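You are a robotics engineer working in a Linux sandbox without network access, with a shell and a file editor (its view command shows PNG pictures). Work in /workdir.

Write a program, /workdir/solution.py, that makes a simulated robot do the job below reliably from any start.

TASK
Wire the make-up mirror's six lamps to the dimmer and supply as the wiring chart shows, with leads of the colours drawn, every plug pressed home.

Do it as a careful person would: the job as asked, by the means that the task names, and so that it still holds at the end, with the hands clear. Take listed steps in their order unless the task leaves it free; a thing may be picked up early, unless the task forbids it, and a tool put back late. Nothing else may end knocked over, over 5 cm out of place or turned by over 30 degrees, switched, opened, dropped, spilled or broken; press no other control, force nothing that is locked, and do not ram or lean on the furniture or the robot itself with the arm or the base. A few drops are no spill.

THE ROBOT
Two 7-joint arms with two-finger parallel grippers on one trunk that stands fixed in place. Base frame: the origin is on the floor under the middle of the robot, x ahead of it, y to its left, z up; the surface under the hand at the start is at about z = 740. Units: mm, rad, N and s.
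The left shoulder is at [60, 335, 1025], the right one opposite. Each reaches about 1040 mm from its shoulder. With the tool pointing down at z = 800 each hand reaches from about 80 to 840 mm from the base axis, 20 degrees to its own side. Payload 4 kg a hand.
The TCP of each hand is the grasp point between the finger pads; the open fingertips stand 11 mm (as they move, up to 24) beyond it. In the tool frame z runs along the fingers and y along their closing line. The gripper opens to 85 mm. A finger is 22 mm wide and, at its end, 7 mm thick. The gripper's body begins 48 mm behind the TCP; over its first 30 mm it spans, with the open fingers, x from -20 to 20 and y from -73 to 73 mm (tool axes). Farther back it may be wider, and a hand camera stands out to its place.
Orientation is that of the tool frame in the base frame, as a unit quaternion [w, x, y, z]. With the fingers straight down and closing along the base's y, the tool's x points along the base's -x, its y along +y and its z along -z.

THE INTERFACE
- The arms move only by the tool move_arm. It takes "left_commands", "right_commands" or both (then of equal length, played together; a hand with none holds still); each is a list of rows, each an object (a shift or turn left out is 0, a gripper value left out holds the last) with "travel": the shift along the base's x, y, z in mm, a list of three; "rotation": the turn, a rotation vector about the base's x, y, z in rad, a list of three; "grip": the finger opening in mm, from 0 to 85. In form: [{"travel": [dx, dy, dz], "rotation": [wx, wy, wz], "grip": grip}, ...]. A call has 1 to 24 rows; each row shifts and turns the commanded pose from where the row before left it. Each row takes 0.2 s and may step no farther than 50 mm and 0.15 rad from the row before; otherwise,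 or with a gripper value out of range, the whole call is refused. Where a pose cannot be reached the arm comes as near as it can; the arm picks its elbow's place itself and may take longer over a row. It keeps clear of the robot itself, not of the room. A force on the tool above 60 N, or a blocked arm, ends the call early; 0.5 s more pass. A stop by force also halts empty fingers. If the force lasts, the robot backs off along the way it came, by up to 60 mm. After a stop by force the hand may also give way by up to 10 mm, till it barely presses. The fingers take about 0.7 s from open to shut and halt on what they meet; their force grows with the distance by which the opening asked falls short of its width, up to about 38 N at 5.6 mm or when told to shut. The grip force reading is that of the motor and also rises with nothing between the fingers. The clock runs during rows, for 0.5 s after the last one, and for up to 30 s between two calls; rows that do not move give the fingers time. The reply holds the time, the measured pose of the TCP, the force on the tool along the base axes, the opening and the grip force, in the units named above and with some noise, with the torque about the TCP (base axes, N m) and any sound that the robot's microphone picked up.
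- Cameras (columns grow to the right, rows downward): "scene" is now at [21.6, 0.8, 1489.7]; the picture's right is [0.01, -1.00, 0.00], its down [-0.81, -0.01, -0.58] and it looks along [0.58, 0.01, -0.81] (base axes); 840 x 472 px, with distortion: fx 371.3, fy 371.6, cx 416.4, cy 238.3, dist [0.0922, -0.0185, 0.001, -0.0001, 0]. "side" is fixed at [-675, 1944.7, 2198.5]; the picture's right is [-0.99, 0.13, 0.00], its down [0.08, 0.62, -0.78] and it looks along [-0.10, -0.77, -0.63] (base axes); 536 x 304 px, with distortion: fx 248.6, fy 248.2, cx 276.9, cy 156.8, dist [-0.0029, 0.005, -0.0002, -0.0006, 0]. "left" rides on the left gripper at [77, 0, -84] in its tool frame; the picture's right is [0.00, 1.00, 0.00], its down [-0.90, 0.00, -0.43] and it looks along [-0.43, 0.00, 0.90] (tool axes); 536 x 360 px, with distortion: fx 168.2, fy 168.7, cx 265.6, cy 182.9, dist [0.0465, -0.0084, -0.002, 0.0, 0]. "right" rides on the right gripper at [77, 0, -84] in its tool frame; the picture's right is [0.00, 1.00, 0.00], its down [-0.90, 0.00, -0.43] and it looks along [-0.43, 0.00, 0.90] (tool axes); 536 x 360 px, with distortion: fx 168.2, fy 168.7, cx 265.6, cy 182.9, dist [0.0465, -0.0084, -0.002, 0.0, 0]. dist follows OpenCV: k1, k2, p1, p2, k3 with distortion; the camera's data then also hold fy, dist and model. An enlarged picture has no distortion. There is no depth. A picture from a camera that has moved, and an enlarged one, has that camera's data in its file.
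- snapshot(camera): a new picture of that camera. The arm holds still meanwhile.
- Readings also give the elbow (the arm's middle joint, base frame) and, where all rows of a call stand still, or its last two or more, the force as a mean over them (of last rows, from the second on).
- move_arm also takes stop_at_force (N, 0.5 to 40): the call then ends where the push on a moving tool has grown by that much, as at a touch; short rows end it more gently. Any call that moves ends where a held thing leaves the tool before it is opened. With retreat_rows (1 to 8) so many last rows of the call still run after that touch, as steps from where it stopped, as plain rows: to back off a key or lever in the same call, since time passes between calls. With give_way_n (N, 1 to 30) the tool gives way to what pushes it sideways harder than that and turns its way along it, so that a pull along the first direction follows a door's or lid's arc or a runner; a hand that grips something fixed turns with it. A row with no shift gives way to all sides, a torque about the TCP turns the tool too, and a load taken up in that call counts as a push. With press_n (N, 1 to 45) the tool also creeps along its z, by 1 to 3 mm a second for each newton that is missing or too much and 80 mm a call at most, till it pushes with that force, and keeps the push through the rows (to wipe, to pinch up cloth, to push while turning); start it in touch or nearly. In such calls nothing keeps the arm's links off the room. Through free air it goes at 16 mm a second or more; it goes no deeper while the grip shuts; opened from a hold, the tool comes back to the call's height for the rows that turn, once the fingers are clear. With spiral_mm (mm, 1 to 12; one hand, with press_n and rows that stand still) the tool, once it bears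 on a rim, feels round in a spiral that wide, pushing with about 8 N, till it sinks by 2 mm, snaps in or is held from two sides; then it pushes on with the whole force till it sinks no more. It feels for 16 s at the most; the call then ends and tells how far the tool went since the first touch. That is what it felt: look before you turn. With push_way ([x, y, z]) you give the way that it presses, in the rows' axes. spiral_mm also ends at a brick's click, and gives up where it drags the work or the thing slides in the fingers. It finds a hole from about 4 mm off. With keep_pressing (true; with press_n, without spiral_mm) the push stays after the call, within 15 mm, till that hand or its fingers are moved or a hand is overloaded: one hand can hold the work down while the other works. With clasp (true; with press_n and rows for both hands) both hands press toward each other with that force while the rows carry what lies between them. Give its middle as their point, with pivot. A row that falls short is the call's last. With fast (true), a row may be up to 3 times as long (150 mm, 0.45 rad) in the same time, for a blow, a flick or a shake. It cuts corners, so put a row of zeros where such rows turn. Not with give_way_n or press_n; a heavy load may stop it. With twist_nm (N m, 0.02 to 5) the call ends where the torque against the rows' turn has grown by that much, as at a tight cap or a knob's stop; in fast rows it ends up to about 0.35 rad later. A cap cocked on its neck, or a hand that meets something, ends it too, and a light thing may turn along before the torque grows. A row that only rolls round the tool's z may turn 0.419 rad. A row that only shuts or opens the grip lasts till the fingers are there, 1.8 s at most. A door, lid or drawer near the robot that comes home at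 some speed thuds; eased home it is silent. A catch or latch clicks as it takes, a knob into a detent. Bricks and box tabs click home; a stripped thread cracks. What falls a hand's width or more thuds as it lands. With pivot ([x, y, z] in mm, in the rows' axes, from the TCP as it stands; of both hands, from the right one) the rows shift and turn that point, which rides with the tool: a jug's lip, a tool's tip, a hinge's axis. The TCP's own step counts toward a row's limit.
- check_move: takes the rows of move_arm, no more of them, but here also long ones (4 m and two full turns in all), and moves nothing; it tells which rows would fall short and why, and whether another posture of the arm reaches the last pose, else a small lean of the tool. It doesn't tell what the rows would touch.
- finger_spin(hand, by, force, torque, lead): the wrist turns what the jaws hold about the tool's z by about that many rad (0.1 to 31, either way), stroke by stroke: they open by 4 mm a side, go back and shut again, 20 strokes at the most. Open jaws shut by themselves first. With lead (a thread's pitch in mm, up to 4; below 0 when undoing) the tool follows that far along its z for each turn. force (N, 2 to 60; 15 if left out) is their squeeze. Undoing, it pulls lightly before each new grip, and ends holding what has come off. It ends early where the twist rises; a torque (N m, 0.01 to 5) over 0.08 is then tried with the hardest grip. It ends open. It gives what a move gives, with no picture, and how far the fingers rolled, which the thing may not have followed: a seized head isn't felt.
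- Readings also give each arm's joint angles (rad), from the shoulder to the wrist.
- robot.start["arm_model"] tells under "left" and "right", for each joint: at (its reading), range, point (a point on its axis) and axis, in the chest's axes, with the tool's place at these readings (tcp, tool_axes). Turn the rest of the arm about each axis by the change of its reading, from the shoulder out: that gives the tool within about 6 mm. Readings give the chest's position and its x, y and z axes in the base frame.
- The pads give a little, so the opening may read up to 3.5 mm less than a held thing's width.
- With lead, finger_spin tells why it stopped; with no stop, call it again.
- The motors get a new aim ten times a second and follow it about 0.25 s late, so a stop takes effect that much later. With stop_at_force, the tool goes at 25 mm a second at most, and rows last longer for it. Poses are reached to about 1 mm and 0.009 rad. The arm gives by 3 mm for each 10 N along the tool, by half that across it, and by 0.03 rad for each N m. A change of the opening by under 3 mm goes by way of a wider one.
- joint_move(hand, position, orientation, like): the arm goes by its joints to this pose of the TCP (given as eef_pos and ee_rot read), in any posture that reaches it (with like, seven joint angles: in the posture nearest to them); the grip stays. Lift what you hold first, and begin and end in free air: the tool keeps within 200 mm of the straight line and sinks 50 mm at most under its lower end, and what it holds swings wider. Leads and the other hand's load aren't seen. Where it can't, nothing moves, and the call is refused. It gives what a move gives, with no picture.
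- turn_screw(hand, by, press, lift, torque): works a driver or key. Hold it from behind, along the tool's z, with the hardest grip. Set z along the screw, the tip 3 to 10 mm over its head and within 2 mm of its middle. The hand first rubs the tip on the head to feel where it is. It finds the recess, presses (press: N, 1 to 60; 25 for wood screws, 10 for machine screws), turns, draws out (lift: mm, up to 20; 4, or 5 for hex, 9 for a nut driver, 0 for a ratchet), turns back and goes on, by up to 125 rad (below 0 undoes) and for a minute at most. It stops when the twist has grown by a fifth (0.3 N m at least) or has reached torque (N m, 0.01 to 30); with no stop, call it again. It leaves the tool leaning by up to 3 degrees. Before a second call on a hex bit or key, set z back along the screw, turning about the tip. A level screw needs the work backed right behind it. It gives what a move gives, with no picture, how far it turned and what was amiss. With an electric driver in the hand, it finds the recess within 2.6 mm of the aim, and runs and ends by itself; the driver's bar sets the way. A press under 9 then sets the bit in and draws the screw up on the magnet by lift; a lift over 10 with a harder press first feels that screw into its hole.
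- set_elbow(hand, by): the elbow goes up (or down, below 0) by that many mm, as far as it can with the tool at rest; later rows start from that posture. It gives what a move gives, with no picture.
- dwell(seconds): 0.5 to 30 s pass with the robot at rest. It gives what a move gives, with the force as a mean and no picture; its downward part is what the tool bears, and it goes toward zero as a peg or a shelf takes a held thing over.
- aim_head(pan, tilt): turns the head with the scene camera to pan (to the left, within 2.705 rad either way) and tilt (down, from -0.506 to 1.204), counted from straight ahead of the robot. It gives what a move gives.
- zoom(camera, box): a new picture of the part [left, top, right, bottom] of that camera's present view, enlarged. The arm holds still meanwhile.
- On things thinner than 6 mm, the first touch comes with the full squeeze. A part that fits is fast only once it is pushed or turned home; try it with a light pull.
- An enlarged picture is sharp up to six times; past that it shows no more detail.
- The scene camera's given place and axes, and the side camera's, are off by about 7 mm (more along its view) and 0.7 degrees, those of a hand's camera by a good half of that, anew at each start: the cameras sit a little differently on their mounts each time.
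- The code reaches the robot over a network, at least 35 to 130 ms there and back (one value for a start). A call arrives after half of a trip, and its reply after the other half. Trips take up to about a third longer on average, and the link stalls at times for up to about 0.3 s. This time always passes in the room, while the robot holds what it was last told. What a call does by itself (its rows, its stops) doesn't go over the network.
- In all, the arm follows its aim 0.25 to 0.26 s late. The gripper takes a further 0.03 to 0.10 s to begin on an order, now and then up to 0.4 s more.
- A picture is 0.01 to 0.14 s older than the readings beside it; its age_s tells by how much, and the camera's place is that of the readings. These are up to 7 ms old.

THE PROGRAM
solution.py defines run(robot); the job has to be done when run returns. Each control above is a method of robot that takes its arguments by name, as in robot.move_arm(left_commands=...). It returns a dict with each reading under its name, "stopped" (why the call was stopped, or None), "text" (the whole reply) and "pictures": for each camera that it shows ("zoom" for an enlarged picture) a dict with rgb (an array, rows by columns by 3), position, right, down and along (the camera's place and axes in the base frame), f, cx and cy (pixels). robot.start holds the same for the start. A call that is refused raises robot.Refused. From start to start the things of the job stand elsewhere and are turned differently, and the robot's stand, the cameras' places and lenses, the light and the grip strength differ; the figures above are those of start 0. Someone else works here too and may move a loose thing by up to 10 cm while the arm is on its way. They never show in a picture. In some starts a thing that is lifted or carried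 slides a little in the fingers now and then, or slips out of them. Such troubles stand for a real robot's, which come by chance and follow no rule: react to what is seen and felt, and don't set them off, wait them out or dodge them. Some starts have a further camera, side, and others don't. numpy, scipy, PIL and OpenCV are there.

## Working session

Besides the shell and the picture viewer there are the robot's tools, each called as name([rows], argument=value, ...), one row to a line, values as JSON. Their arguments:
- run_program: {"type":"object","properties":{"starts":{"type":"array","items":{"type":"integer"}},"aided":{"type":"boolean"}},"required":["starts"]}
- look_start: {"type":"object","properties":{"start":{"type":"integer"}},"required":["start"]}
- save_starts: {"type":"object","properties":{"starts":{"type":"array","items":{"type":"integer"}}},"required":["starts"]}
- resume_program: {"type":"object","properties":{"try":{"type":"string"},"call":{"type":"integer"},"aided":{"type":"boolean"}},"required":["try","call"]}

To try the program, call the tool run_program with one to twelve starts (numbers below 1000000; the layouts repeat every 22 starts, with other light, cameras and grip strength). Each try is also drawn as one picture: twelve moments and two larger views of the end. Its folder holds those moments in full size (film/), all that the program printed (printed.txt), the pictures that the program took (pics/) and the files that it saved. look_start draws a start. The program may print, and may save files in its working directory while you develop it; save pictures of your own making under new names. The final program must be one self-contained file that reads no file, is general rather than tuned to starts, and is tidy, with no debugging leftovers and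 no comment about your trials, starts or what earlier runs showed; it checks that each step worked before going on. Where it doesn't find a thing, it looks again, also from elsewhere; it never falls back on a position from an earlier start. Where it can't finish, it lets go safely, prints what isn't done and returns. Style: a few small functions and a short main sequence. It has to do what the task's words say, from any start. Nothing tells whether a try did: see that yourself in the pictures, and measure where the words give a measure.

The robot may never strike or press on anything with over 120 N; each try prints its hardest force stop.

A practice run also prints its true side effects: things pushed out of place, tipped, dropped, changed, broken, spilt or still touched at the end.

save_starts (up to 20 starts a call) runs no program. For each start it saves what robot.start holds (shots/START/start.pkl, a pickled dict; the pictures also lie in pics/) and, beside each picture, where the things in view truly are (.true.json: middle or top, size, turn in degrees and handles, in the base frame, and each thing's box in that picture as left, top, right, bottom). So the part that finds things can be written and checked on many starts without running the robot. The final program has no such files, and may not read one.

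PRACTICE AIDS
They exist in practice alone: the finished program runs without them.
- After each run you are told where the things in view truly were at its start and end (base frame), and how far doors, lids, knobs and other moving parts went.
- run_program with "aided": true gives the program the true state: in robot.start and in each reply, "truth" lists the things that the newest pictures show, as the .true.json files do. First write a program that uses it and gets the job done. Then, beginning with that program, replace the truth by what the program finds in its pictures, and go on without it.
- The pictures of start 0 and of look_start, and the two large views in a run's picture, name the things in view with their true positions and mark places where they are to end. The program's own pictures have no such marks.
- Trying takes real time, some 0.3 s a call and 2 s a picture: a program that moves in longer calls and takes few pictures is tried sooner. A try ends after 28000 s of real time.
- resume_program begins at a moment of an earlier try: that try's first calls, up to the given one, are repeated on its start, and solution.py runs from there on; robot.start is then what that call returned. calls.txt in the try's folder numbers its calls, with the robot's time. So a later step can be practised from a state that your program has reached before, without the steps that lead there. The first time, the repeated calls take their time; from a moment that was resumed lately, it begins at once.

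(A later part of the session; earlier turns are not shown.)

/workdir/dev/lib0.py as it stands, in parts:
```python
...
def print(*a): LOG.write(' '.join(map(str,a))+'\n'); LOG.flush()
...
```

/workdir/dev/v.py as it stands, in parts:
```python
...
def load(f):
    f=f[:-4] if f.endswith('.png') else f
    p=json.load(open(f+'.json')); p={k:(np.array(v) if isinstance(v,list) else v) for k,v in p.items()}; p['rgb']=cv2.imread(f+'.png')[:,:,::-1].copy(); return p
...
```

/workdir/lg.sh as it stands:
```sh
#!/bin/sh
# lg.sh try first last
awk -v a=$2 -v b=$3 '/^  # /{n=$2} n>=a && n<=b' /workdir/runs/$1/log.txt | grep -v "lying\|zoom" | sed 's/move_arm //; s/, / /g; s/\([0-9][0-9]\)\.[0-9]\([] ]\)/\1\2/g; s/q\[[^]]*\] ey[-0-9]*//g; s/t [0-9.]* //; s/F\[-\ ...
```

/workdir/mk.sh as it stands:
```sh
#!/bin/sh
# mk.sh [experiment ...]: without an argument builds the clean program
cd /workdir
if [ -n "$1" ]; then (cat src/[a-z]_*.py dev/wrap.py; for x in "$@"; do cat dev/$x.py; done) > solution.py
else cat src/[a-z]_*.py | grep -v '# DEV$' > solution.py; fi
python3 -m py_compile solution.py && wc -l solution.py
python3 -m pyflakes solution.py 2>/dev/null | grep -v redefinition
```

```bash
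cd /workdir && cat src/g_steps.py
```

```text
# --------------------------------------------------------------- the steps

def draw_clear(rig, mirror):
    """Open the empty hands, draw them off along their fingers, then up over the leads."""
    for hand in rig.empty_hands():
        if rig.opening(hand) < 20:
            rig.grip(hand, 24)
    low = [hand for hand in rig.empty_hands() if rig.pose(hand).at[2] < mirror.centre[2] + OVER_LEADS]
    rig.move({hand: rig.pose(hand).backed(45) for hand in low}, step=15)
    rig.move({hand: rig.pose(hand).raised(hand, mirror.centre[2] + OVER_LEADS + 50) for hand in low})


def bring_forward(rig, mirror, colour):
    """Lift the held lead till it is clear of all else, and bring it before the mirror."""
    height = mirror.centre[2] + OVER_LEADS + 30 + LENGTH[colour] * (len(rig.held) == 1)
    above = {hand: rig.pose(hand).raised(hand, height) for hand in rig.held}
    rig.move(above, step=25)
    rig.move({hand: pose.shifted((handover(mirror)[0] - pose.at[0], 0, 0)) for hand, pose in above.items()}, step=30)


def pick_up(rig, mirror, colour, hand, plug, flip, lean):
    """Look closely at a lying plug, take it, and lift its lead off the bench."""
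    pose = lifting_pose(hand, plug, flip, lean)
    rig.grip(hand, 50)
    rig.move({hand: pose.backed(60).raised(hand, mirror.centre[2] + OVER_LEADS + 60)})
    rig.move({hand: pose.backed(60)}, rest=4)
    plug, its_colour = lying_plug(rig.look(hand, middle(plug), 50), middle(plug), 12)
    if its_colour != colour:
        raise Miss("the plug isn't where it lay")
    pose = lifting_pose(hand, plug, np.sign(plug.axis @ pose.axes[:, 0]), lean)
    rig.grip(hand, 22)
    rig.settle(hand, pose.backed(14))
    rig.move({hand: pose}, step=4, rest=1, stop_at_force=12)
    rig.clasp(hand, plug, ready=False)
    bring_forward(rig, mirror, colour)


def fetch_lead(rig, mirror, colour, balls, tried):
    """Pick up the lead of a colour that lies most freely, rather by a plug that hasn't been tried."""
    rig.park()
    spots = mirror.to_base([(*spot, BODY_R - SOCKET_HEIGHT) for spot in SURVEY_SPOTS])
    plugs = [(plug, 100 * clutter + 25 * times_among(plug, tried)) for plug, clutter in search_bench(rig, mirror, spots, colour)]
    grasp = choose_grasp(rig, plugs, balls)
    tried.append(grasp[1])
    pick_up(rig, mirror, colour, *grasp)


def take_hanging(rig, hand, mirror, offer, lean):
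    """Take the plug that hangs from the other hand when that is in its offering pose."""
    def sight(expected, half, radius):
        return hanging_plug([rig.look(camera, middle(expected), half) for camera in ("scene", hand)], expected, radius)

    out = heading(OUTWARD[hand])
    pose = holding_pose(plug_about(handover(mirror), UP), OUTWARD[hand], lean)
    rig.grip(hand, 70)
    rig.move({OTHER[hand]: offer, hand: pose.shifted(120 * out + 30 * UP)})
    rig.move({hand: pose.shifted(55 * out)}, rest=10)
    plug = sight(plug_about(handover(mirror), unit(UP + 0.15 * out)), 85, 65)
    for further in np.radians((0, 1, 3, 5)):  # leaning further makes room for a lead that bulges toward the hand
        spot = middle(plug)
        between = plug_about(spot, unit((plug.axis @ out) * out + plug.axis * UP))
        rig.settle(hand, holding_pose(between, OUTWARD[hand], lean + further))
        plug = sight(plug, 55, 25)
        if np.linalg.norm(middle(plug) - spot) < 2.5:
            rig.clasp(hand, plug, ready=True)
            return
    raise Miss("the hanging plug doesn't keep still")


def let_hang(rig, hand, mirror, colour, slack=8):
    """Let one hand's plug go. A lead keeps its bends, so one fresh from the bench is first drawn out straight."""
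    other, out = OTHER[hand], np.array([0, SIDE[hand], 0])
    high, facing = offering_pose(rig, other, mirror, colour), offering_pose(rig, hand, mirror, colour).facing
    if abs(rig.plug_in_hand(hand).axis[2]) > 0.5:
        rig.move({other: high, hand: upright_at(rig, hand, handover(mirror), facing)}, step=20, stop_at_force=3)
    else:
        high = high.shifted((50 - LENGTH[colour] / 2) * out)
        pose = Pose(np.zeros(3), facing, 0.5 * out)
        far, own = high.to_base(rig.plug_in_hand(other)), pose.to_base(rig.plug_in_hand(hand))
        taut = pose.shifted(far.tip + SLEEVE * far.axis - own.tip - (SLEEVE + LENGTH[colour]) * own.axis)
        rig.move({other: high.shifted(25 * out - 50 * UP), hand: taut.shifted(115 * UP - 17 * out)}, step=20)
        rig.move({other: high, hand: taut.shifted(23 * own.axis)}, step=20)
        rig.move({hand: taut.shifted(slack * own.axis)}, step=1.5, stop_at_force=3)
    if other in rig.held:
        rig.release(hand, 70)
        rig.move({hand: rig.pose(hand).shifted(40 * out + 20 * UP)})


def straighten(rig, hand, mirror, colour, balls):
    """Trail the other hand's lead on the bench, where its free plug lies flat; take that and pull the kinks out."""
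    rig.park()
    end = trailing_end(mirror, OTHER[hand])
    strays = [plug for plug, _ in survey(rig.look("scene", end, 190), mirror, end, colour)]
    lay_down(rig, mirror, colour)
    plugs = [(plug, np.linalg.norm(middle(plug) - end)) for plug, _ in search_bench(rig, mirror, [end], colour, strays)]
    pick_up(rig, mirror, colour, *choose_grasp(rig, plugs, np.vstack([balls, hand_balls(rig.pose(OTHER[hand]))])))
    let_hang(rig, hand, mirror, colour, slack=-12)


def take_free_end(rig, hand, mirror, colour, lean, balls):
    """Take the held lead's other plug. If that hangs askew whichever way the lead is turned, straighten the lead."""
    for angle in (np.pi / 2, 0.5):
        with suppress(Miss):
            take_hanging(rig, hand, mirror, offering_pose(rig, OTHER[hand], mirror, colour, angle), lean)
            return
        log("MISS")  # DEV
    straighten(rig, hand, mirror, colour, balls)


def take_standing(rig, hand, target):
    """Take hold of the plug that stands in a socket."""
    plug = Plug(target.at - BARREL * UP, UP)
    pose = holding_pose(plug, target.facing, target.lean)
    rig.grip(hand, 22)
    rig.move({hand: pose.backed(45).raised(hand, target.at[2] + OVER_LEADS + 50)})
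    rig.move({hand: pose.backed(45)})
    rig.settle(hand, pose)
    del rig.filled[target.name]
    rig.clasp(hand, plug, ready=False)
    rig.filled[target.name] = False


def feel_for_hole(rig, hand, target):
    """Dab the held plug down, along the line on which it can have slid in the fingers, till its tip dips in."""
    pose, heights = upright_at(rig, hand, target.at, target.facing), {}

    def dab(aside):
        above = pose.shifted(aside * heading(target.facing) + (max(heights.values(), default=2) + 5) * UP)
        rig.settle(hand, above)
        rig.move({hand: above.shifted(-16 * UP)}, step=0.9, stop_at_force=3)
        heights[aside] = rig.pose(hand).at[2] - pose.at[2]
        log("   dab", aside, heights[aside])  # DEV

    dab(0)
    if abs(heights[0] + DIP) < 1.2:
        return
    for aside in (-3, 3, -6, 6, -9, 9, -12, 12):
        dab(aside)
        if aside > 0 and np.ptp(list(heights.values())) > DIP / 2:
            dab(min(heights, key=heights.get))
            return
    dab(0)


def press_home(rig, hand, target):
    """Feel the held plug into its socket, press till it snaps, and let it go."""
    plug = rig.plug_in_hand(hand)
    for force in (18, 24):
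        feel_for_hole(rig, hand, target)
        reply = rig.play({hand: [STILL] * 4}, press_n=force, spiral_mm=4, push_way=[0, 0, -1])
        snapped, tip = "snap" in reply["text"], rig.pose(hand).to_base(plug).tip
        log("   pressed", tip - target.at, snapped)  # DEV
        if snapped or np.linalg.norm(tip + BARREL * UP - target.at) < 3.5:
            rig.filled[target.name] = snapped
            rig.release(hand, 24)
            return
        rig.move({hand: rig.pose(hand).shifted(20 * UP)}, step=10)
    rig.held[hand] = Hold(rig.plug_in_hand(hand), ready=False)
    raise Setback(f"the plug didn't go into {target.name}")


def plug_in(rig, mirror, targets):
    """Carry both plugs over their sockets and press them home."""
    def over(places, aside, rise):
        return {hand: upright_at(rig, hand, place + (0, aside * SIDE[hand], rise), targets[hand].facing)
                for hand, place in zip(SIDE, places)}

    sockets = [targets[hand].at for hand in SIDE]
    rig.move(over([handover(mirror)] * 2, 50, 40), step=20)
    rig.move({hand: pose.raised(hand, pose.at[2]) for hand, pose in over(sockets, 12, OVER_LEADS).items()})
    rig.move(over(sockets, 6, 30), step=25)
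    if sum(hold.ready for hold in rig.held.values()) < 2:
        raise Setback("a plug slid on the way")
    for hand in SIDE:
        press_home(rig, hand, targets[hand])
    draw_clear(rig, mirror)


def press_again(rig, hand, mirror, target):
    """Press a plug that is in its socket but may not be home."""
    rig.park()
    take_standing(rig, hand, target)
    rig.play({hand: [STILL] * 8}, press_n=22, push_way=[0, 0, -1])
    rig.filled[target.name] = hand in rig.held
    rig.release(hand, 24)
    draw_clear(rig, mirror)


def pull_out(rig, hand, mirror, colour, target):
    """Unplug a lead whose other end has to be taken anew. The arm pulls best leaning toward its shoulder."""
    rig.park()
    take_standing(rig, hand, target._replace(facing=bearing(Pose(target.at, 0.0).arm(hand)), lean=-0.55))
    goal = rig.pose(hand).shifted(20 * UP)
    rig.move({hand: goal}, step=2, rest=2, stop_at_force=30)
    if rig.pose(hand).at[2] < goal.at[2] - 6 or hand not in rig.held:
        rig.release(hand, 24)
        raise Setback(f"the plug doesn't come out of {target.name}")
    del rig.filled[target.name]
    bring_forward(rig, mirror, colour)


def lay_down(rig, mirror, colour):
    """Lower the held lead onto the bare bench before the mirror. One hand alone draws it out on the way down."""
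    rig.park()
    goals = {}
    for hand in rig.held:
        high, end = offering_pose(rig, hand, mirror, colour), trailing_end(mirror, hand)
        if len(rig.held) == 1:
            rig.move({hand: high._replace(at=end).raised(hand, high.at[2])}, rest=5)
        goals[hand] = high._replace(at=end + (0, (LENGTH[colour] / len(rig.held) + 40) * SIDE[hand], 45))
    rig.move(goals, step=18, rest=15)
```

```bash
cd /workdir && cat dev/x2.py dev/x4.py dev/p1.py dev/wrap.py | head -220; ./mk.sh x2
```

```text
_run, _measure, _lying, _home = run, measure_mirror, lying_plug, looks_home
def lying_plug(view, centre, radius):
    r = _lying(view, centre, radius)
    if view.origin[2] < 960: keep("close", [view], r[0], r[1])
    return r
def measure_mirror(rig):
    mirror = _measure(rig)
    pickle.dump((tuple(mirror), rig.mounts), open("cal.pkl", "wb"))
    log("MIRROR", mirror.centre, mirror.yaw*100, *[(v*np.repeat((1,100),3)) for v in rig.mounts.values()])
    global MIRROR; MIRROR = mirror
    return mirror
def run(robot):
    try: _run(Spy(robot))
    except Exception:
        log(traceback.format_exc()); print("crash"); return
    keep("end", [RIG.look("scene", MIRROR.to_base((0,40,30)), 170)], MIRROR)

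# fault injection: (lead index, function, nth rig.move/settle call within it, action)
import sys as _sys
def _slip(hand):
    def act(rig):
        h = hand if hand in SIDE else list(rig.held)[hand or 0]
        rig.robot.move_arm(**{h + "_commands": [{"grip": 40}, STILL, STILL]}); rig.robot.move_arm(**{h + "_commands": [{"travel": [0, 25 * SIDE[h], 15]}, {"grip": 0}]})
        rig.call("dwell", seconds=0.5); raise Setback("injected slip " + h)
    return act
def _lie(hand, by):
    def act(rig):
        p = rig.held[hand].plug; out = np.cross([0, 1, 0], p.axis)
        rig.held[hand] = Hold(Plug(p.tip + by * out, p.axis), True)
    return act
def _doubt(rig): rig.filled[_LEAD[0].left] = False
_LEAD, _COUNT, _PLAN = [None], {}, []
_wire, _move, _settle = wire, Rig.move, Rig.settle
def wire(rig, mirror, lead):
    if _LEAD[0] is None: _PLAN.extend(PLANS["a" if mirror.centre[0] < 620 else "b"])
    _LEAD[0] = lead; _COUNT.clear(); _wire(rig, mirror, lead)
    if not is_wired(rig, lead): raise Setback("dev stop")
def _inject(rig):
    fr = _sys._getframe(2); name = fr.f_code.co_name
    if name == "press_home": name += ":" + fr.f_locals["hand"]
    _COUNT[name] = _COUNT.get(name, 0) + 1
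    for item in list(_PLAN):
        if CHART[item[0]] == _LEAD[0] and item[1:3] == (name, _COUNT[name]):
            _PLAN.remove(item); log("INJECT", *item[:3], "call", rig.robot.n); item[3](rig)
def _m(rig, *a, **k): _inject(rig); return _move(rig, *a, **k)
def _s(rig, *a, **k): _inject(rig); return _settle(rig, *a, **k)
Rig.move, Rig.settle = _m, _s
MOST_STEPS = 16
PLANS = {
 "a": [(0, "take_hanging", 2, _slip(0)), (1, "plug_in", 3, _slip(0)), (2, "plug_in", 3, _slip(1)), (3, "take_hanging", 2, _slip(0)),
       (4, "plug_in", 2, _slip(1)), (5, "take_hanging", 5, _slip(0)), (6, "press_home:right", 1, _slip("right"))],
}
PLANS["b"] = PLANS["a"]


# ---- development only
import builtins, pickle, time, traceback
np.set_printoptions(precision=2, suppress=True, linewidth=200)
_LOG = open("log.txt", "w")
def log(*a):
    _LOG.write(" ".join(("%.2f" % x if isinstance(x, (float, np.floating)) else str(x)) for x in a) + "\n"); _LOG.flush()
_KEPT = [0]
def keep(name, views, *rest):
    _KEPT[0] += 1
    pickle.dump(([(v.picture, v.origin, v.axes) for v in views], [tuple(r) if isinstance(r, tuple) else r for r in rest]), open(f"{name}{_KEPT[0]:03d}.pkl", "wb"))
class Spy:
    def __init__(s, robot):
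        s._r, s.Refused, s.n, s.truth = robot, robot.Refused, 0, None
        s.start = dict(robot.start)
        if "arm_model" not in s.start or len(s.start.get("pictures", {})) < 3:
            s.start.update(s.dwell(seconds=0.5))
            s.start["pictures"] = {c: s.snapshot(camera=c)["pictures"][c] for c in CAMERAS}
    def __getattr__(s, name):
        def call(**kw):
            s.n += 1
            try:
                r = getattr(s._r, name)(**kw)
            except s._r.Refused as e:
                log("  #", s.n, name, "REFUSED", e); raise
            s.truth = r.get("truth", s.truth)
            if name in ("zoom", "snapshot"):
                log("  #", s.n, name, kw); return r
            hands = [h for h in SIDE if h + "_commands" in kw or kw.get("hand") == h]
            extra = [l for l in r["text"].split("\n") if not l.startswith(("left_", "right_", "time", "chest", "head")) and "allow" not in l]
            opts = {k: v for k, v in kw.items() if k in ("stop_at_force", "press_n")}
            if "time" in r:
                log("  #", s.n, name, "t", r["time"], *[f"{h[0].upper()} {r[h+'_eef_pos']} F{r[h+'_contact_force']} w{r[h+'_grip_width']} q{np.round(r[h+'_joint angles'],1).tolist()} ey{r[h+'_elbow'][1]:.0f}" for h in hands], opts or "", extra or "")
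            else:
                log("  #", s.n, name, extra)
            return r
        return call
def trace(name, show):
    owner, _, attr = name.rpartition(".")
    f = getattr(globals()[owner], attr) if owner else globals()[attr]
    def g(*a, **k):
        try:
            r = f(*a, **k)
        except Setback as e:
            log(name, "SETBACK", e); raise
        log(name, *show(r, *a)); return r
    setattr(globals()[owner], attr, g) if owner else globals().__setitem__(attr, g)
def resumed(robot, calib):
    rig = Rig(Spy(robot)); m, rig.mounts = pickle.loads(calib)
    return rig, Mirror(*m)

def true_error(rig, hand):
    pose = rig.pose(hand); p = pose.to_base(rig.held[hand].plug); c = p.tip + 21 * p.axis
    T = [t for t in rig.robot.truth or [] if "plug" in t["name"] and np.linalg.norm(np.array(t["centre"]) - c) < 25]
    if T:
        tilt = np.degrees(np.arccos(abs(p.axis[2])))
        return np.r_[(np.array(T[0]["centre"]) - c) @ pose.axes, min(T[0].get("tilt", 0), 180 - T[0].get("tilt", 0)) - tilt]
_call, _ERR = Rig.call, {}
def _spy_call(rig, control, **kw):
    r = _call(rig, control, **kw)
    for hand in SIDE:
        if hand not in rig.held: _ERR.pop(hand, None); continue
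        e = true_error(rig, hand)
        if e is not None and (hand not in _ERR or np.linalg.norm((e - _ERR[hand]) * (1, 1, 1, .4)) > 1.9):
            log("   INHAND" if hand not in _ERR else "   SLID", hand, e.round(1), "t", r["time"]); _ERR[hand] = e
    return r
Rig.call = _spy_call
_WATCH = []
def _near(rig, c, r=30):
    return [t["centre"] + [t.get("tilt")] for t in rig.robot.truth or [] if "plug" in t["name"] and np.linalg.norm(np.array(t["centre"]) - c) < r]
_hanging, _call2, _clasp, _survey = hanging_plug, Rig.call, Rig.clasp, survey
def hanging_plug(views, near, radius):
    p = _hanging(views, near, radius); _WATCH[:] = [p.tip + 21 * p.axis]; _WATCH.extend(_near(RIG, _WATCH[0])); return p
def _watch_call(rig, control, **kw):
    global RIG
    RIG = rig
    r = _call2(rig, control, **kw)
    if _WATCH: _WATCH.extend(_near(rig, _WATCH[0]))
    return r
def _watch_clasp(rig, *a, **k):
    try: _clasp(rig, *a, **k)
    finally:
        if len(_WATCH) > 1: log("   watch", *[(np.array(w[:3]) - _WATCH[0]).round(1) for w in _WATCH[1:]])
        _WATCH.clear()
def survey(view, mirror, centre, colour):
    r = _survey(view, mirror, centre, colour)
    keep("surv", [view], mirror, centre, RIG.robot.truth); return r
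Rig.call, Rig.clasp = _watch_call, _watch_clasp
1099 solution.py
```

run_program(starts=[12,16], aided=true)

```text
start 12: the program ran to its end; ended at 994 s after 595 calls; force stops 0; side effects: none; picture: runs/033_start12/film.png
truly, at the start (base frame, mm): red link lead middle [762.0, 440.0, 743.0]; red barrel plug middle [737.0, 368.0, 745.0], turned -8.0 degrees; red barrel plug middle [781.0, 366.0, 745.0], turned -175.0 degrees; blue link lead middle [668.0, 447.0, 742.0]; blue barrel plug middle [626.0, 361.0, 745.0], turned -12.0 degrees; blue barrel plug middle [669.0, 352.0, 745.0], turned 167.0 degrees; white link lead middle [547.0, 422.0, 743.0]; white barrel plug middle [531.0, 352.0, 745.0], turned 1.0 degrees; white barrel plug middle [575.0, 356.0, 745.0], turned -169.0 degrees; white link lead middle [440.0, -169.0, 743.0]; white barrel plug middle [395.0, -113.0, 745.0], turned 26.0 degrees; white barrel plug middle [436.0, -97.0, 745.0], turned -164.0 degrees; white link lead middle [637.0, -302.0, 743.0]; white barrel plug middle [589.0, -249.0, 745.0], turned 29.0 degrees; white barrel plug middle [629.0, -231.0, 745.0], turned -161.0 degrees; white link lead middle [711.0, -290.0, 743.0]
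truly, at the end (base frame, mm): red link lead middle [688.0, 277.0, 855.0]; red barrel plug middle [708.0, 275.0, 786.0], turned 163.0 degrees; red barrel plug middle [648.0, 275.0, 786.0], turned -139.0 degrees; blue link lead middle [655.0, -111.0, 829.0]; blue barrel plug middle [548.0, -145.0, 786.0], turned 136.0 degrees; blue barrel plug middle [748.0, -145.0, 786.0], turned -123.0 degrees; white link lead middle [764.0, 86.0, 850.0]; white barrel plug middle [748.0, 105.0, 786.0], turned 164.0 degrees; white barrel plug middle [748.0, 59.0, 786.0], turned -167.0 degrees; white link lead middle [760.0, -48.0, 851.0]; white barrel plug middle [748.0, -65.0, 786.0], turned -164.0 degrees; white barrel plug middle [748.0, -20.0, 786.0], turned 150.0 degrees; white link lead middle [562.0, 228.0, 848.0]; white barrel plug middle [548.0, 186.0, 786.0], turned -162.0 degrees; white barrel plug middle [548.0, 275.0, 786.0], turned 163.0 degrees; white link lead middle [559.0, 74.0, 850.0]
2 OUT to 3 IN: the fingers didn't shut on the plug
All seven leads are plugged in.

start 16: the program ran to its end; ended at 852 s after 486 calls; force stops 0; side effects: none; picture: runs/033_start16/film.png
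truly, at the start (base frame, mm): red link lead middle [672.0, 439.0, 745.0]; red barrel plug middle [695.0, 365.0, 745.0], turned -149.0 degrees; red barrel plug middle [727.0, 390.0, 745.0], turned -149.0 degrees; blue link lead middle [622.0, 484.0, 743.0]; blue barrel plug middle [591.0, 391.0, 745.0], turned 172.0 degrees; blue barrel plug middle [631.0, 392.0, 746.0], turned -99.0 degrees; white link lead middle [496.0, 428.0, 743.0]; white barrel plug middle [449.0, 374.0, 745.0], turned -27.0 degrees; white barrel plug middle [490.0, 357.0, 745.0], turned 163.0 degrees; white link lead middle [448.0, -306.0, 743.0]; white barrel plug middle [441.0, -235.0, 745.0], turned -8.0 degrees; white barrel plug middle [484.0, -244.0, 745.0], turned 163.0 degrees; white link lead middle [561.0, -329.0, 743.0]; white barrel plug middle [527.0, -266.0, 745.0], turned 15.0 degrees; white barrel plug middle [571.0, -258.0, 745.0], turned -175.0 degrees; white link lead middle [640.0, -291.0, 743.0]
truly, at the end (base frame, mm): red link lead middle [618.0, 300.0, 844.0]; red barrel plug middle [598.0, 275.0, 786.0], turned -65.0 degrees; red barrel plug middle [658.0, 275.0, 786.0], turned 66.0 degrees; blue link lead middle [605.0, -108.0, 830.0]; blue barrel plug middle [498.0, -144.0, 786.0], turned 138.0 degrees; blue barrel plug middle [698.0, -144.0, 786.0], turned -131.0 degrees; white link lead middle [712.0, -37.0, 850.0]; white barrel plug middle [698.0, -20.0, 786.0], turned 167.0 degrees; white barrel plug middle [698.0, -65.0, 786.0], turned -150.0 degrees; white link lead middle [709.0, 73.0, 850.0]; white barrel plug middle [697.0, 59.0, 786.0], turned 164.0 degrees; white barrel plug middle [698.0, 105.0, 786.0], turned 150.0 degrees; white link lead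 middle [509.0, 226.0, 849.0]; white barrel plug middle [498.0, 185.0, 786.0], turned -166.0 degrees; white barrel plug middle [498.0, 275.0, 786.0], turned 137.0 degrees; white link lead middle [510.0, 74.0, 850.0]
All seven leads are plugged in.
```

```bash
cd /workdir && ./ev.sh 033 | grep -v '^ *$' | tr -s ' ' | awk '/dab/{printf "%s:%s ", $2,$3; next} {print}' | head -80
```

```text
== 033_start12
 L 5 IN;
0:-2.18 0:-2.29 0:-1.55 -3:-0.35 3:-2.45 3:-2.25 0:-1.15 -3:0.05 3:-0.35 -6:0.25 6:0.25 -9:0.35 9:0.35 -12:0.25 12:0.35 0:-0.05  # 190 move_arm t 332.10 short by 4.0 mm and 0.0 rad)
0:-0.51 -3:-1.01 3:-0.11 -6:-0.11 6:0.09  SLID left [ 1.5 -0.2 -1.3 5.5] t 403.90
-9:-0.01 9:0.09 -12:-0.01 12:0.09 0:-1.31 0:-2.95  INHAND left [ 3.1 -0.5 1.3 0. ] t 469.00
0:-2.48 0:-1.40 -3:-0.00  SLID right [-0.7 -0.4 1.3 3.4] t 543.20
3:-2.10 3:-1.00 0:-1.93 0:-0.54 -3:-2.64 3:-0.24 -3:-1.74 0:-1.76 -3:0.04 3:-0.16 0:0.04 0:-0.37 -3:0.63 3:-1.27 3:-0.87  SETBACK the fingers didn't shut on the plug
 hanging [-6.83 -7.18 -3.16] [ 0.15 -0.16 0.98] 0.63 0.37 gap 0
0:-0.85 -3:0.05 3:0.65 -6:0.45 6:0.85 0:-0.85 0:-1.00 -3:-0.70 3:0.50 -6:0.60 6:0.70 0:-1.30  # 550 move_arm t 957.20 leant on something, up to 21 N
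 home 0.32 0.29 L supply OUT;
 inhand sd [1.3 0.4 0.9 0.7] mean [0.6 0. 0.2 0.3] looks 30
== 033_start16
 L 5 IN;
0:-1.21 -3:-0.01 3:-0.01 -6:0.59 6:0.49 0:-1.51 0:-3.14 0:-2.39 0:-2.64  SLID right [-0.1 0. -1.3 3.3] t 259.10 L 3 OUT;
0:-0.74 -3:0.26 3:-1.24 -6:0.46 6:0.36  SLID left [ 0.1 -0.3 0.7 5.7] t 368.80
3:-2.24 0:-0.83 -3:-2.23 3:-0.43 -3:-1.13 0:-2.44 0:-2.37 0:-2.62 0:-2.75 0:-1.93 0:-0.97 -3:0.33 3:0.13 -6:0.53 6:0.53 -9:0.53 9:0.53 -12:0.43 12:0.53 0:-1.57 0:-2.32 0:-2.05  inhand sd [0.6 0.3 0.7 0.8] mean [ 1. -0. 0.1 0.4] looks 29
```

```bash
cd /workdir && grep -n "SETBACK" runs/033_start12/log.txt; ./lg.sh 033_start12 540 595 150; sed -n '/^def press_home/,/^def plug_in/p' src_v2/g_steps.py
```

```text
2845:SETBACK the fingers didn't shut on the plug
 # 540 R [541 -76 818] w10 {'stop_at_force': 3} ["stopped in row 8 (right hand): the force on the tool changed by as much as was asked; the commanded 
 dab 3 0.50
 # 541 R [547 -67 824] w10 
 # 542 R [546 -68 823] w10 
 # 543 R [545 -67 818] w10 {'stop_at_force': 3} ["stopped in row 7 (right hand): the force on the tool changed by as much as was asked; the commanded 
 dab -6 0.60
 # 544 R [540 -78 823] w10 
 # 545 R [541 -78 818] w10 {'stop_at_force': 3} ["stopped in row 7 (right hand): the force on the tool changed by as much as was asked; the commanded 
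 dab 6 0.70
 # 546 R [542 -73 824] w10 
 # 547 R [543 -72 816] w10 {'stop_at_force': 3} ["stopped in row 11 (right hand): the force on the tool changed by as much as was asked; the commanded
 dab 0 -1.30
 # 548 R [543 -73 808] w10 {'press_n': 18} ['the right tool went since the first touch: [-0.1 -0.2 -6.4]' 'heard: snap' 'stopped in row 4 (right hand)
 pressed [ 0.69 0.5 -8.85] True
 # 549 R [543 -73 808] w23 
 # 550 L [567 7.4 845] w24 R [529 -97 842] w23 ['the right upper arm leant on something up to 21 N']
 # 551 L [568 9.7 942] w24 R [526 -98 943] w23 
 # 552 L [398 471 1018] w24 R [421 -334 1019] w23 
 # 553 joint_move R [420 -334 1019] w23 
 home 0.58 -0.56
 home 0.70 -0.40
 home 0.62 -0.63
 home 0.60 -0.40
 home 0.42 -0.82
 home 0.68 0.25
 home 0.57 -0.39
 home 0.61 -0.34
 home 0.59 -0.68
 home 0.58 -1.11
 home 0.63 -0.31
 home 0.65 -0.86
 home 0.32 0.29
 home 0.60 -0.99
LEAD Lead(colour='red' left='supply OUT' right='dimmer IN')
 # 568 L [399 469 1020] w24 R [419 -334 1020] w23 
 # 569 R [419 -334 1020] w22 
 # 570 R [648 235 944] w22 
 # 571 R [646 239 847] w22 
 # 572 R [646 267 806] w22 
 # 573 R [647 266 808] w22 
 # 574 R [647 266 808] F[2.8 0.1 -0.5] w10 
 # 575 R [648 268 806] F[-6.1 -7.5 21] w10 {'press_n': 22} 
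 INHAND right [-1.2 0.4 -1.3 0.9] t 981.10
 # 576 R [648 268 806] w23 
 # 577 R [646 238 819] w23 
 # 578 R [644 238 942] w23 
 # 579 L [400 469 1020] w24 R [420 -336 1018] w23 
 home 0.58 -0.56
 home 0.71 -0.40
 home 0.62 -0.63
 home 0.60 -0.40
 home 0.42 -0.82
 home 0.68 0.17
 home 0.57 -0.39
 home 0.60 -0.34
 home 0.60 -0.34
 home 0.57 -1.11
 home 0.63 -0.31
 home 0.64 -0.86
 home 0.47 0.89
 home 0.60 -0.99
 # 594 L [399 470 1019] w24 R [418 -335 1019] w23 
def press_home(rig, hand, target):
    """Feel the held plug into its socket, press till it snaps, and let it go."""
    for spiral in (5, 10):
        rig.settle(hand, upright_at(rig, hand, target.at + 4 * UP, target.facing))
        reply = rig.play({hand: [STILL] * 4}, press_n=18, spiral_mm=spiral, push_way=[0, 0, -1])
        snapped, sunk = "snap" in reply["text"], -reply.get(f"the {hand} tool went since the first touch", UP)[2]
        log("   pressed", rig.pose(hand).to_base(rig.held[hand].plug).tip - target.at if hand in rig.held else None, sunk, snapped)  # DEV
        if snapped or sunk > 4.5:
            rig.filled[target.name] = snapped
            rig.release(hand, 24)
            return
        rig.move({hand: rig.pose(hand).shifted(20 * UP)}, step=10)
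    rig.held[hand] = Hold(rig.plug_in_hand(hand), ready=False)
    raise Setback(f"the plug didn't go into {target.name}")


def plug_in(rig, mirror, targets):
```

View /workdir/runs/033_start12/film.png

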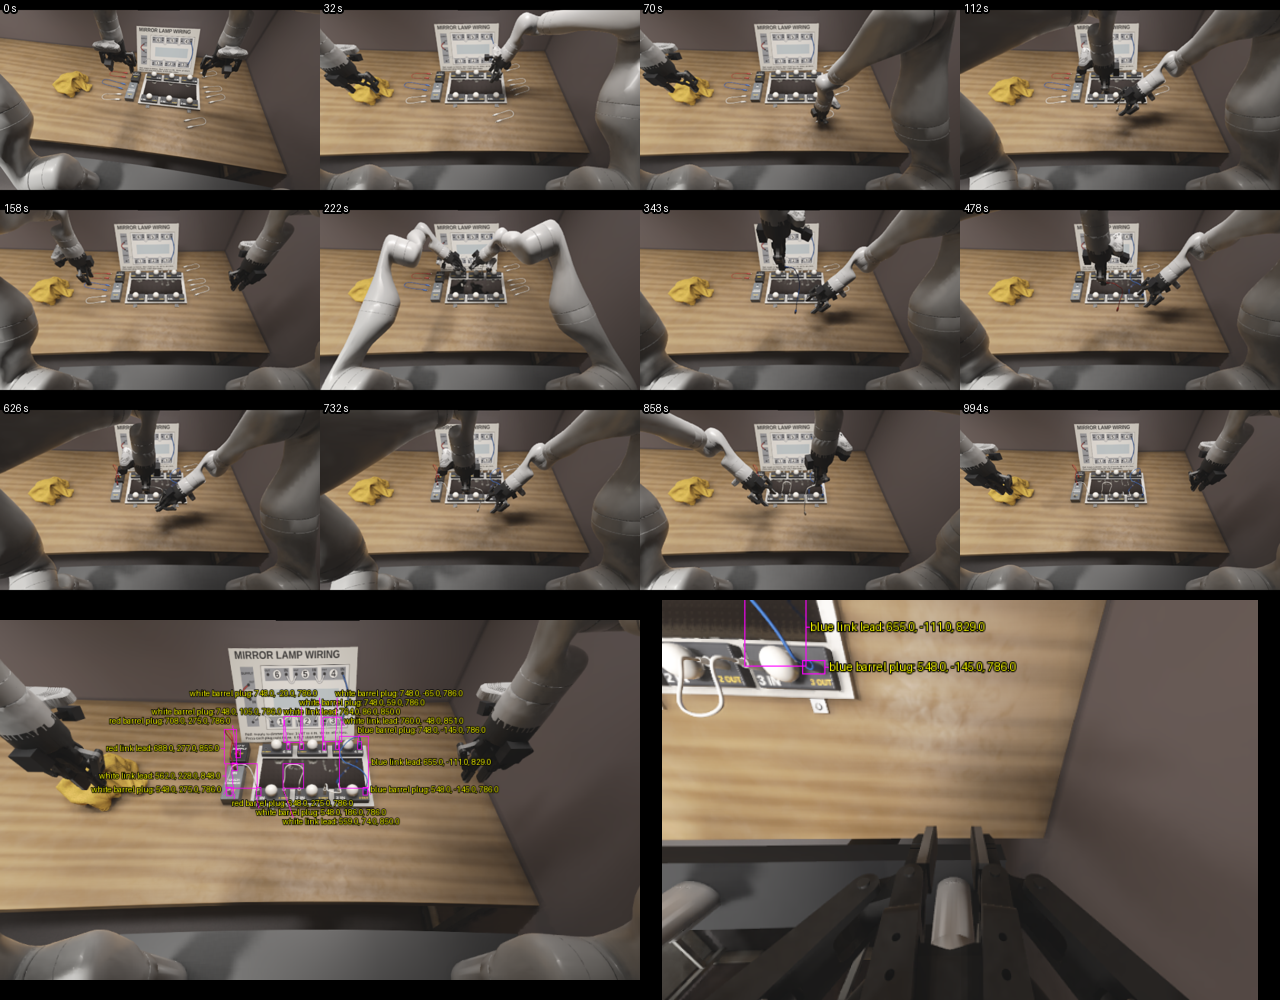

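```bash
cd /workdir && awk '/^  # /{n=$2} n>=455 && n<=554' runs/033_start12/log.txt | grep -v "lying\|zoom" | grep "R \[\|SETB\|MISS\|choose" | sed 's/.*# \([0-9]*\).* R \[/\1 R [/; s/F\[[^]]*\]//' | cut -c1-130 | awk 'NR<=45 || NR>62'; grep -l "leant" runs/*/log.txt; grep -h -o "the [a-z]* [a-z ]* leant[^N]*N" runs/*/log.txt | sort | uniq -c
```

```text
   choose 44.09 right Plug(tip=array([ 806.9 , -198.64,  745.9 ]), axis=array([ 0.38, -0.93,  0.  ])) 1 0.38
456 R [421.3, -334.7, 1019.9]  w49.6 q[0.2, 0.2, 0.2, 1.8, -0.0, 1.2, 0.1] ey-324  
457 R [782.4, -221.2, 957.2]  w49.6 q[0.3, 0.8, 0.4, 1.0, -0.4, 1.0, -1.1] ey-239  
458 R [786.2, -225.3, 820.9]  w49.6 q[0.3, 1.0, 0.3, 1.1, -0.4, 0.7, -1.1] ey-233  
460 R [785.8, -225.7, 820.5]  w21.5 q[0.3, 1.0, 0.3, 1.1, -0.4, 0.7, -1.1] ey-233  
461 R [801.3, -218.7, 781.7]  w21.5 q[0.3, 1.1, 0.3, 1.1, -0.5, 0.7, -1.1] ey-229  
462 R [799.5, -221.5, 781.2]  w21.5 q[0.3, 1.1, 0.3, 1.1, -0.5, 0.7, -1.0] ey-232  
463 R [800.5, -220.5, 780.9]  w21.5 q[0.3, 1.1, 0.3, 1.1, -0.5, 0.7, -1.1] ey-228  
464 R [804.6, -219.7, 769.0]  w21.5 q[0.3, 1.1, 0.3, 1.1, -0.5, 0.7, -1.0] ey-232 {'stop_at_force': 12} 
465 R [806.0, -218.5, 772.1]  w0.2 q[0.3, 1.1, 0.3, 1.1, -0.5, 0.7, -1.0] ey-232  
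466 R [806.0, -218.6, 772.2]  w22.2 q[0.3, 1.1, 0.3, 1.1, -0.5, 0.7, -1.0] ey-232  
SETBACK the fingers didn't shut on the plug
467 R [787.3, -222.4, 810.2]  w22.2 q[0.3, 1.0, 0.3, 1.1, -0.4, 0.7, -1.0] ey-231  
468 R [786.4, -221.5, 942.5]  w22.2 q[0.3, 0.9, 0.4, 1.0, -0.4, 1.0, -1.1] ey-234  
469 R [422.0, -335.5, 1023.1]  w22.2 q[0.2, 0.2, 0.2, 1.8, -0.0, 1.2, 0.0] ey-324  
   choose 65.34 right Plug(tip=array([ 846.68, -182.22,  745.9 ]), axis=array([ 0.41, -0.91,  0.  ])) -1 0.38
474 R [422.3, -335.4, 1023.2]  w49.9 q[0.2, 0.2, 0.2, 1.8, -0.0, 1.2, 0.1] ey-324  
475 R [825.3, -204.8, 954.5]  w49.9 q[0.1, 1.0, -0.2, 0.7, 0.2, 1.1, 1.8] ey-302  
476 R [820.3, -207.0, 821.6]  w49.9 q[0.1, 1.1, -0.2, 0.9, 0.2, 0.8, 1.7] ey-302  
478 R [820.4, -207.0, 821.8]  w22.0 q[0.1, 1.1, -0.2, 0.9, 0.2, 0.8, 1.7] ey-304  
479 R [844.8, -206.0, 780.0]  w22.0 q[0.1, 1.2, -0.2, 0.8, 0.2, 0.8, 1.7] ey-298  
480 R [842.7, -205.1, 781.2]  w22.0 q[0.1, 1.2, -0.2, 0.8, 0.2, 0.8, 1.7] ey-296  
481 R [847.1, -203.9, 768.9]  w22.0 q[0.1, 1.2, -0.2, 0.8, 0.2, 0.8, 1.7] ey-297 {'stop_at_force': 12} 
482 R [847.3, -203.8, 768.1]  w10.3 q[0.1, 1.2, -0.2, 0.8, 0.2, 0.8, 1.7] ey-296  
483 R [773.7, -215.8, 1111.6]  w10.3 q[0.1, 0.8, -0.2, 0.5, 0.2, 1.5, 1.8] ey-307  
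484 R [395.5, -217.1, 1113.8]  w10.3 q[0.0, -0.2, -0.3, 1.9, 0.0, 1.1, 1.6] ey-340  
486 R [398.0, -71.4, 1078.6]  w10.0 q[0.4, 0.3, -0.4, 1.4, 0.1, 1.4, -2.1] ey-292  
487 R [398.3, -58.8, 1074.4]  w10.0 q[0.5, 0.3, -0.3, 1.4, 0.1, 1.4, -2.3] ey-282  
496 R [396.7, -96.4, 1081.2]  w10.0 q[0.0, 0.1, -0.2, 1.8, -0.5, 1.2, -1.7] ey-334  
497 R [396.4, -92.6, 973.1]  w10.0 q[0.0, 0.3, -0.3, 2.0, -0.5, 0.8, -1.5] ey-337  
498 R [398.2, -108.4, 966.6]  w10.0 q[-0.0, 0.3, -0.3, 2.0, -0.6, 0.9, -1.5] ey-338 {'stop_at_force': 3} 
499 R [398.1, -108.5, 966.6]  w69.8 q[-0.0, 0.3, -0.3, 2.0, -0.6, 0.9, -1.5] ey-338  
500 R [395.3, -148.8, 988.2]  w69.8 q[-0.1, 0.2, -0.3, 2.0, -0.5, 1.0, -1.4] ey-346  
501 R [395.2, -148.3, 987.8]  w69.8 q[-0.1, 0.2, -0.3, 2.0, -0.5, 1.0, -1.4] ey-348  
502 R [438.2, -120.3, 911.9]  w69.8 q[-0.2, 0.6, -0.3, 1.8, -0.6, 1.0, -1.0] ey-377  
503 R [417.6, -61.0, 881.4]  w69.8 q[-0.1, 0.6, -0.4, 1.9, -0.6, 0.8, -1.0] ey-353  
506 R [394.1, -13.7, 875.8]  w69.8 q[-0.2, 0.8, -0.5, 1.9, -0.8, 0.7, -0.8] ey-381  
507 R [394.0, -17.5, 875.7]  w69.8 q[-0.2, 0.8, -0.5, 1.9, -0.8, 0.8, -0.8] ey-385  
510 R [412.2, -12.9, 876.6]  w69.8 q[-0.1, 0.8, -0.5, 1.9, -0.8, 0.8, -0.9] ey-364  
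511 R [412.1, -11.4, 876.0]  w69.8 q[-0.1, 0.8, -0.5, 1.9, -0.8, 0.8, -0.9] ey-362  
514 R [412.1, -11.3, 876.1]  w10.8 q[-0.1, 0.8, -0.5, 1.9, -0.8, 0.8, -0.9] ey-362  
515 R [395.2, -55.3, 943.6]  w10.8 q[-0.2, 0.2, -0.7, 2.3, -1.5, 0.2, -1.1] ey-352  
516 R [541.2, -84.2, 937.6]  w10.8 q[-0.1, 0.5, -0.3, 2.0, -1.0, 0.4, -1.5] ey-346  
517 R [544.5, -80.6, 848.4]  w10.8 q[-0.3, 0.8, -0.8, 2.0, -1.1, 0.0, -1.2] ey-429  
534 R [543.7, -73.6, 824.4]  w10.2 q[-0.4, 0.9, -0.9, 2.0, -1.0, -0.1, -1.1] ey-453  
552 R [421.5, -334.3, 1019.3]  w23.7 q[-0.4, 0.2, -0.4, 1.8, 0.1, 1.2, -0.1] ey-362  
553 R [420.7, -334.9, 1019.1]  w23.7 q[-0.1, 0.2, -0.1, 1.8, 0.0, 1.2, -0.0] ey-342  
runs/020_start19/log.txt
runs/020_start2/log.txt
runs/020_start3/log.txt
runs/020_start6/log.txt
runs/020_start8/log.txt
runs/023_start7/log.txt
runs/033_start12/log.txt
      1 the left wrist leant on something, up to 19 N
      1 the left wrist leant on something, up to 23 N
      1 the left wrist leant on something, up to 31 N
      1 the left wrist leant on something, up to 37 N
      1 the right forearm leant on something, up to 14 N
      1 the right forearm leant on something, up to 15 N
      1 the right forearm leant on something, up to 20 N
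      1 the right forearm leant on something, up to 26 N
      1 the right forearm leant on something, up to 31 N
      1 the right forearm leant on something, up to 41 N
      1 the right forearm leant on something, up to 5 N
      1 the right forearm leant on something, up to 9 N
      1 the right upper arm leant on something, up to 21 N
```

```bash
cd /workdir && awk '/^  # /{n=$2} n>=514 && n<=553' runs/033_start12/log.txt | grep -v "lying\|zoom" | grep "R \[" | sed 's/F\[[^]]*\]//g; s/move_arm//' | cut -c1-230 | sed -n '1,6p;17,30p'; grep -h "leant" runs/020*/log.txt runs/023*/log.txt | sed 's/F\[[^]]*\]//g; s/move_arm//' | cut -c1-260 | head -14; python3 - <<'P'
import pickle
s=pickle.load(open('/workdir/shots/0/start.pkl','rb'))
for h in ('left','right'):
    m=s['arm_model'][h]
    print(h, m if not isinstance(m,dict) else {k:v for k,v in m.items()})
P
```

```text
  # 514  t 893.20 R [412.1, -11.3, 876.1]  w10.8 q[-0.1, 0.8, -0.5, 1.9, -0.8, 0.8, -0.9] ey-362  
  # 515  t 895.40 L [400.9, 54.7, 942.7]  w10.7 q[0.2, 0.5, 0.0, 1.8, -0.7, 1.2, -0.9] ey284 R [395.2, -55.3, 943.6]  w10.8 q[-0.2, 0.2, -0.7, 2.3, -1.5, 0.2, -1.1] ey-352  
  # 516  t 897.20 L [549.9, -3.1, 938.0]  w10.7 q[0.3, 0.9, 0.0, 1.1, -0.7, 1.4, -1.1] ey243 R [541.2, -84.2, 937.6]  w10.8 q[-0.1, 0.5, -0.3, 2.0, -1.0, 0.4, -1.5] ey-346  
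  # 517  t 898.50 L [553.5, -10.1, 848.8]  w10.7 q[0.3, 1.0, 0.0, 1.2, -0.7, 1.3, -1.0] ey238 R [544.5, -80.6, 848.4]  w10.8 q[-0.3, 0.8, -0.8, 2.0, -1.1, 0.0, -1.2] ey-429  
  # 534  t 928.80 R [543.7, -73.6, 824.4]  w10.2 q[-0.4, 0.9, -0.9, 2.0, -1.0, -0.1, -1.1] ey-453  
  # 535  t 931.60 R [542.9, -73.4, 816.7]  w10.2 q[-0.4, 0.9, -0.9, 2.0, -1.0, -0.2, -1.1] ey-456 {'stop_at_force': 3} ["stopped in row 12 (right hand): the force on the tool changed by as much as was asked; the commanded pose now
  # 546  t 948.40 R [542.8, -73.0, 824.4]  w10.2 q[-0.4, 0.9, -0.9, 2.0, -1.0, -0.1, -1.1] ey-452  
  # 547  t 951.10 R [543.4, -72.8, 816.4]  w10.9 q[-0.4, 0.9, -0.9, 2.0, -1.0, -0.1, -1.1] ey-457 {'stop_at_force': 3} ["stopped in row 11 (right hand): the force on the tool changed by as much as was asked; the commanded pose now
  # 548  t 954.60 R [543.3, -73.1, 808.7]  w10.9 q[-0.4, 1.0, -1.0, 2.0, -0.9, -0.2, -1.1] ey-479 {'press_n': 18} ['the right tool went since the first touch: [-0.1, -0.2, -6.4]', 'heard: snap', 'stopped in row 4 (right hand): it 
  # 549  t 955.60 R [543.3, -73.1, 808.7]  w23.7 q[-0.4, 1.0, -1.0, 2.0, -0.9, -0.2, -1.2] ey-479  
  # 550  t 957.20 L [567.5, 7.4, 845.5]  w24.3 q[0.3, 1.0, 0.0, 1.1, -0.7, 1.3, -1.0] ey246 R [529.4, -97.8, 842.8]  w23.7 q[-0.5, 0.9, -0.9, 2.1, -1.0, -0.1, -1.1] ey-484  ['the right upper arm leant on something, up to 21 N']
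  # 551  t 959.10 L [568.4, 9.7, 942.8]  w24.3 q[0.3, 0.9, 0.0, 1.0, -0.7, 1.5, -1.1] ey247 R [526.6, -98.3, 943.8]  w23.7 q[-0.2, 0.4, -0.5, 2.0, -1.0, 0.4, -1.4] ey-379  
  # 552  t 963.10 L [398.8, 471.3, 1018.3]  w24.3 q[-0.3, 0.2, 0.1, 1.8, -0.0, 1.2, 0.4] ey355 R [421.5, -334.3, 1019.3]  w23.7 q[-0.4, 0.2, -0.4, 1.8, 0.1, 1.2, -0.1] ey-362  
  # 553 joint_move t 964.90 R [420.7, -334.9, 1019.1]  w23.7 q[-0.1, 0.2, -0.1, 1.8, 0.0, 1.2, -0.0] ey-342  
  # 246  t 397.80 L [547.5, 22.2, 932.2]  w23.3 q[0.5, 0.7, 0.5, 1.6, -1.2, 1.2, -1.1] ey205 R [746.2, -218.1, 919.5]  w24.6 q[-0.2, 1.2, -0.0, 0.6, -0.8, 1.6, -1.3] ey-404  ['the right forearm leant on something, up to 31 N', 'stops so far: 1', 'stopped in ro
  # 257  t 431.20 L [553.7, -78.1, 929.3]  w24.5 q[0.6, 0.7, 0.3, 1.5, -1.1, 1.1, -1.3] ey175 R [727.3, -315.6, 914.3]  w24.4 q[-0.3, 1.2, 0.1, 0.5, -0.9, 1.7, -1.2] ey-449  ['the right forearm leant on something, up to 14 N', 'stops so far: 1, the hardest at 
  # 250  t 429.90 L [500.9, -20.6, 942.0]  w24.1 q[0.5, 0.6, 0.2, 1.7, -1.1, 1.0, -1.2] ey230 R [696.8, -267.0, 922.7]  w24.5 q[-0.3, 1.1, -0.0, 0.8, -0.8, 1.6, -1.2] ey-429  ['the right forearm leant on something, up to 41 N', 'stops so far: 1', 'stopped in r
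  # 251  t 433.40 L [399.1, 471.5, 1018.6]  w24.1 q[-0.1, 0.2, 0.4, 1.8, -0.1, 1.2, 0.5] ey346 R [419.1, -335.9, 1019.8]  w24.5 q[-0.1, 0.2, -0.1, 1.8, 0.0, 1.2, -0.0] ey-342  ['the right forearm leant on something, up to 5 N', 'stops so far: 1']
  # 240  t 398.50 L [499.7, -77.8, 942.8]  w23.6 q[0.6, 0.6, 0.3, 1.6, -1.1, 1.0, -1.3] ey188 R [699.0, -324.3, 930.4]  w23.7 q[-0.3, 1.1, 0.0, 0.7, -0.8, 1.6, -1.2] ey-449  ['the right forearm leant on something, up to 20 N']
  # 241  t 399.50 L [498.0, -64.6, 944.6]  w23.6 q[0.6, 0.6, 0.3, 1.6, -1.1, 1.0, -1.2] ey190 R [694.1, -327.5, 929.7]  w23.7 q[-0.3, 1.1, 0.0, 0.8, -0.7, 1.6, -1.1] ey-450  ['the right forearm leant on something, up to 26 N', 'stops so far: 1', 'stopped in ro
  # 246  t 419.60 L [550.3, 25.2, 944.9]  w23.5 q[0.4, 0.6, 0.2, 1.6, -1.0, 1.1, -1.2] ey248 R [746.8, -225.6, 933.9]  w23.7 q[-0.2, 1.2, 0.0, 0.5, -0.8, 1.6, -1.3] ey-400  ['the right forearm leant on something, up to 9 N']
  # 247  t 423.10 L [400.6, 466.1, 1020.2]  w23.5 q[-0.1, 0.2, 0.3, 1.8, -0.1, 1.2, 0.4] ey343 R [420.6, -334.1, 1018.9]  w23.7 q[-0.1, 0.2, -0.1, 1.8, 0.0, 1.2, -0.0] ey-338  ['the right forearm leant on something, up to 15 N']
  # 839  t 1373.90 L [351.6, 20.3, 866.5]  w70.1 q[0.1, 1.3, 0.1, 1.9, -1.3, 1.8, 0.1] ey288  ['the left wrist leant on something, up to 37 N', 'stops so far: 1', 'stopped in row 10 (left hand): the arm was blocked (hand on something outside); the commanded po
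  # 840  t 1374.90 L [351.3, 24.3, 867.7]  w70.1 q[0.1, 1.3, 0.1, 1.9, -1.3, 1.8, 0.1] ey296  ['the left wrist leant on something, up to 23 N', 'stops so far: 2', 'stopped in row 2 (left hand): the arm was blocked; the commanded pose is now the measured one']
  # 841  t 1375.90 L [355.8, 37.7, 866.7]  w70.1 q[0.0, 1.3, 0.0, 1.9, -1.3, 1.8, 0.1] ey325  ['the left wrist leant on something, up to 19 N', 'stops so far: 3', 'stopped in row 3 (left hand): the arm was blocked; the commanded pose is now the measured one']
  # 842  t 1376.90 L [356.4, 43.4, 867.9]  w70.1 q[-0.0, 1.3, 0.0, 1.9, -1.2, 1.8, 0.1] ey339  ['the left wrist leant on something, up to 31 N', 'stops so far: 4', 'stopped in row 3 (left hand): the arm was blocked; the commanded pose is now the measured one']
left {'at': [-0.07802, 0.27716, -0.6442, 1.51931, 0.16755, 1.40063, 2.56441], 'range': [[-3.05433, 3.05433], [-2.19911, 2.19911], [-3.05433, 3.05433], [0.03491, 2.53073], [-3.05433, 3.05433], [-2.04204, 2.04204], [-3.05433, 3.05433]], 'point': [[60.0, 330.0, -128.4], [59.6, 335.4, 0.0], [116.5, 346.2, 202.4], [170.6, 345.3, 405.8], [339.5, 228.0, 371.6], [427.0, 171.0, 353.7], [427.0, 170.8, 186.2]], 'axis': [[0.0, 0.0, -1.0], [-0.0779, 0.997, 0.0], [0.2727, 0.0213, 0.9619], [0.5136, 0.8421, -0.1643], [0.8265, -0.537, -0.169], [0.5449, 0.8385, 0.0001], [0.0004, -0.0001, -1.0]], 'slides': [False, False, False, False, False, False, False], 'tcp': [427.0, 170.8, 44.2], 'tool_axes': [[-1.0, -0.0009, -0.0004], [-0.0009, 1.0, -0.0001], [0.0004, -0.0001, -1.0]]}
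right {'at': [-0.73758, 0.65188, -1.47393, 1.57551, 0.64996, 1.50744, 2.38237], 'range': [[-3.05433, 3.05433], [-2.19911, 2.19911], [-3.05433, 3.05433], [0.03491, 2.53073], [-3.05433, 3.05433], [-2.04204, 2.04204], [-3.05433, 3.05433]], 'point': [[60.0, -330.0, -128.4], [56.4, -334.0, 0.0], [146.5, -424.5, 167.2], [237.7, -506.5, 338.3], [385.3, -359.5, 329.2], [461.9, -286.7, 322.6], [461.9, -286.5, 155.1]], 'axis': [[0.0, 0.0, 1.0], [0.6725, 0.7401, 0.0], [-0.4489, 0.408, -0.795], [-0.5205, 0.6038, 0.6038], [-0.7242, -0.6867, 0.0624], [-0.6881, 0.7256, -0.0003], [-0.0009, -0.0004, 1.0]], 'slides': [False, False, False, False, False, False, False], 'tcp': [462.0, -286.4, 13.1], 'tool_axes': [[-1.0, 0.0003, -0.0009], [0.0003, 1.0, 0.0004], [0.0009, 0.0004, -1.0]]}
```

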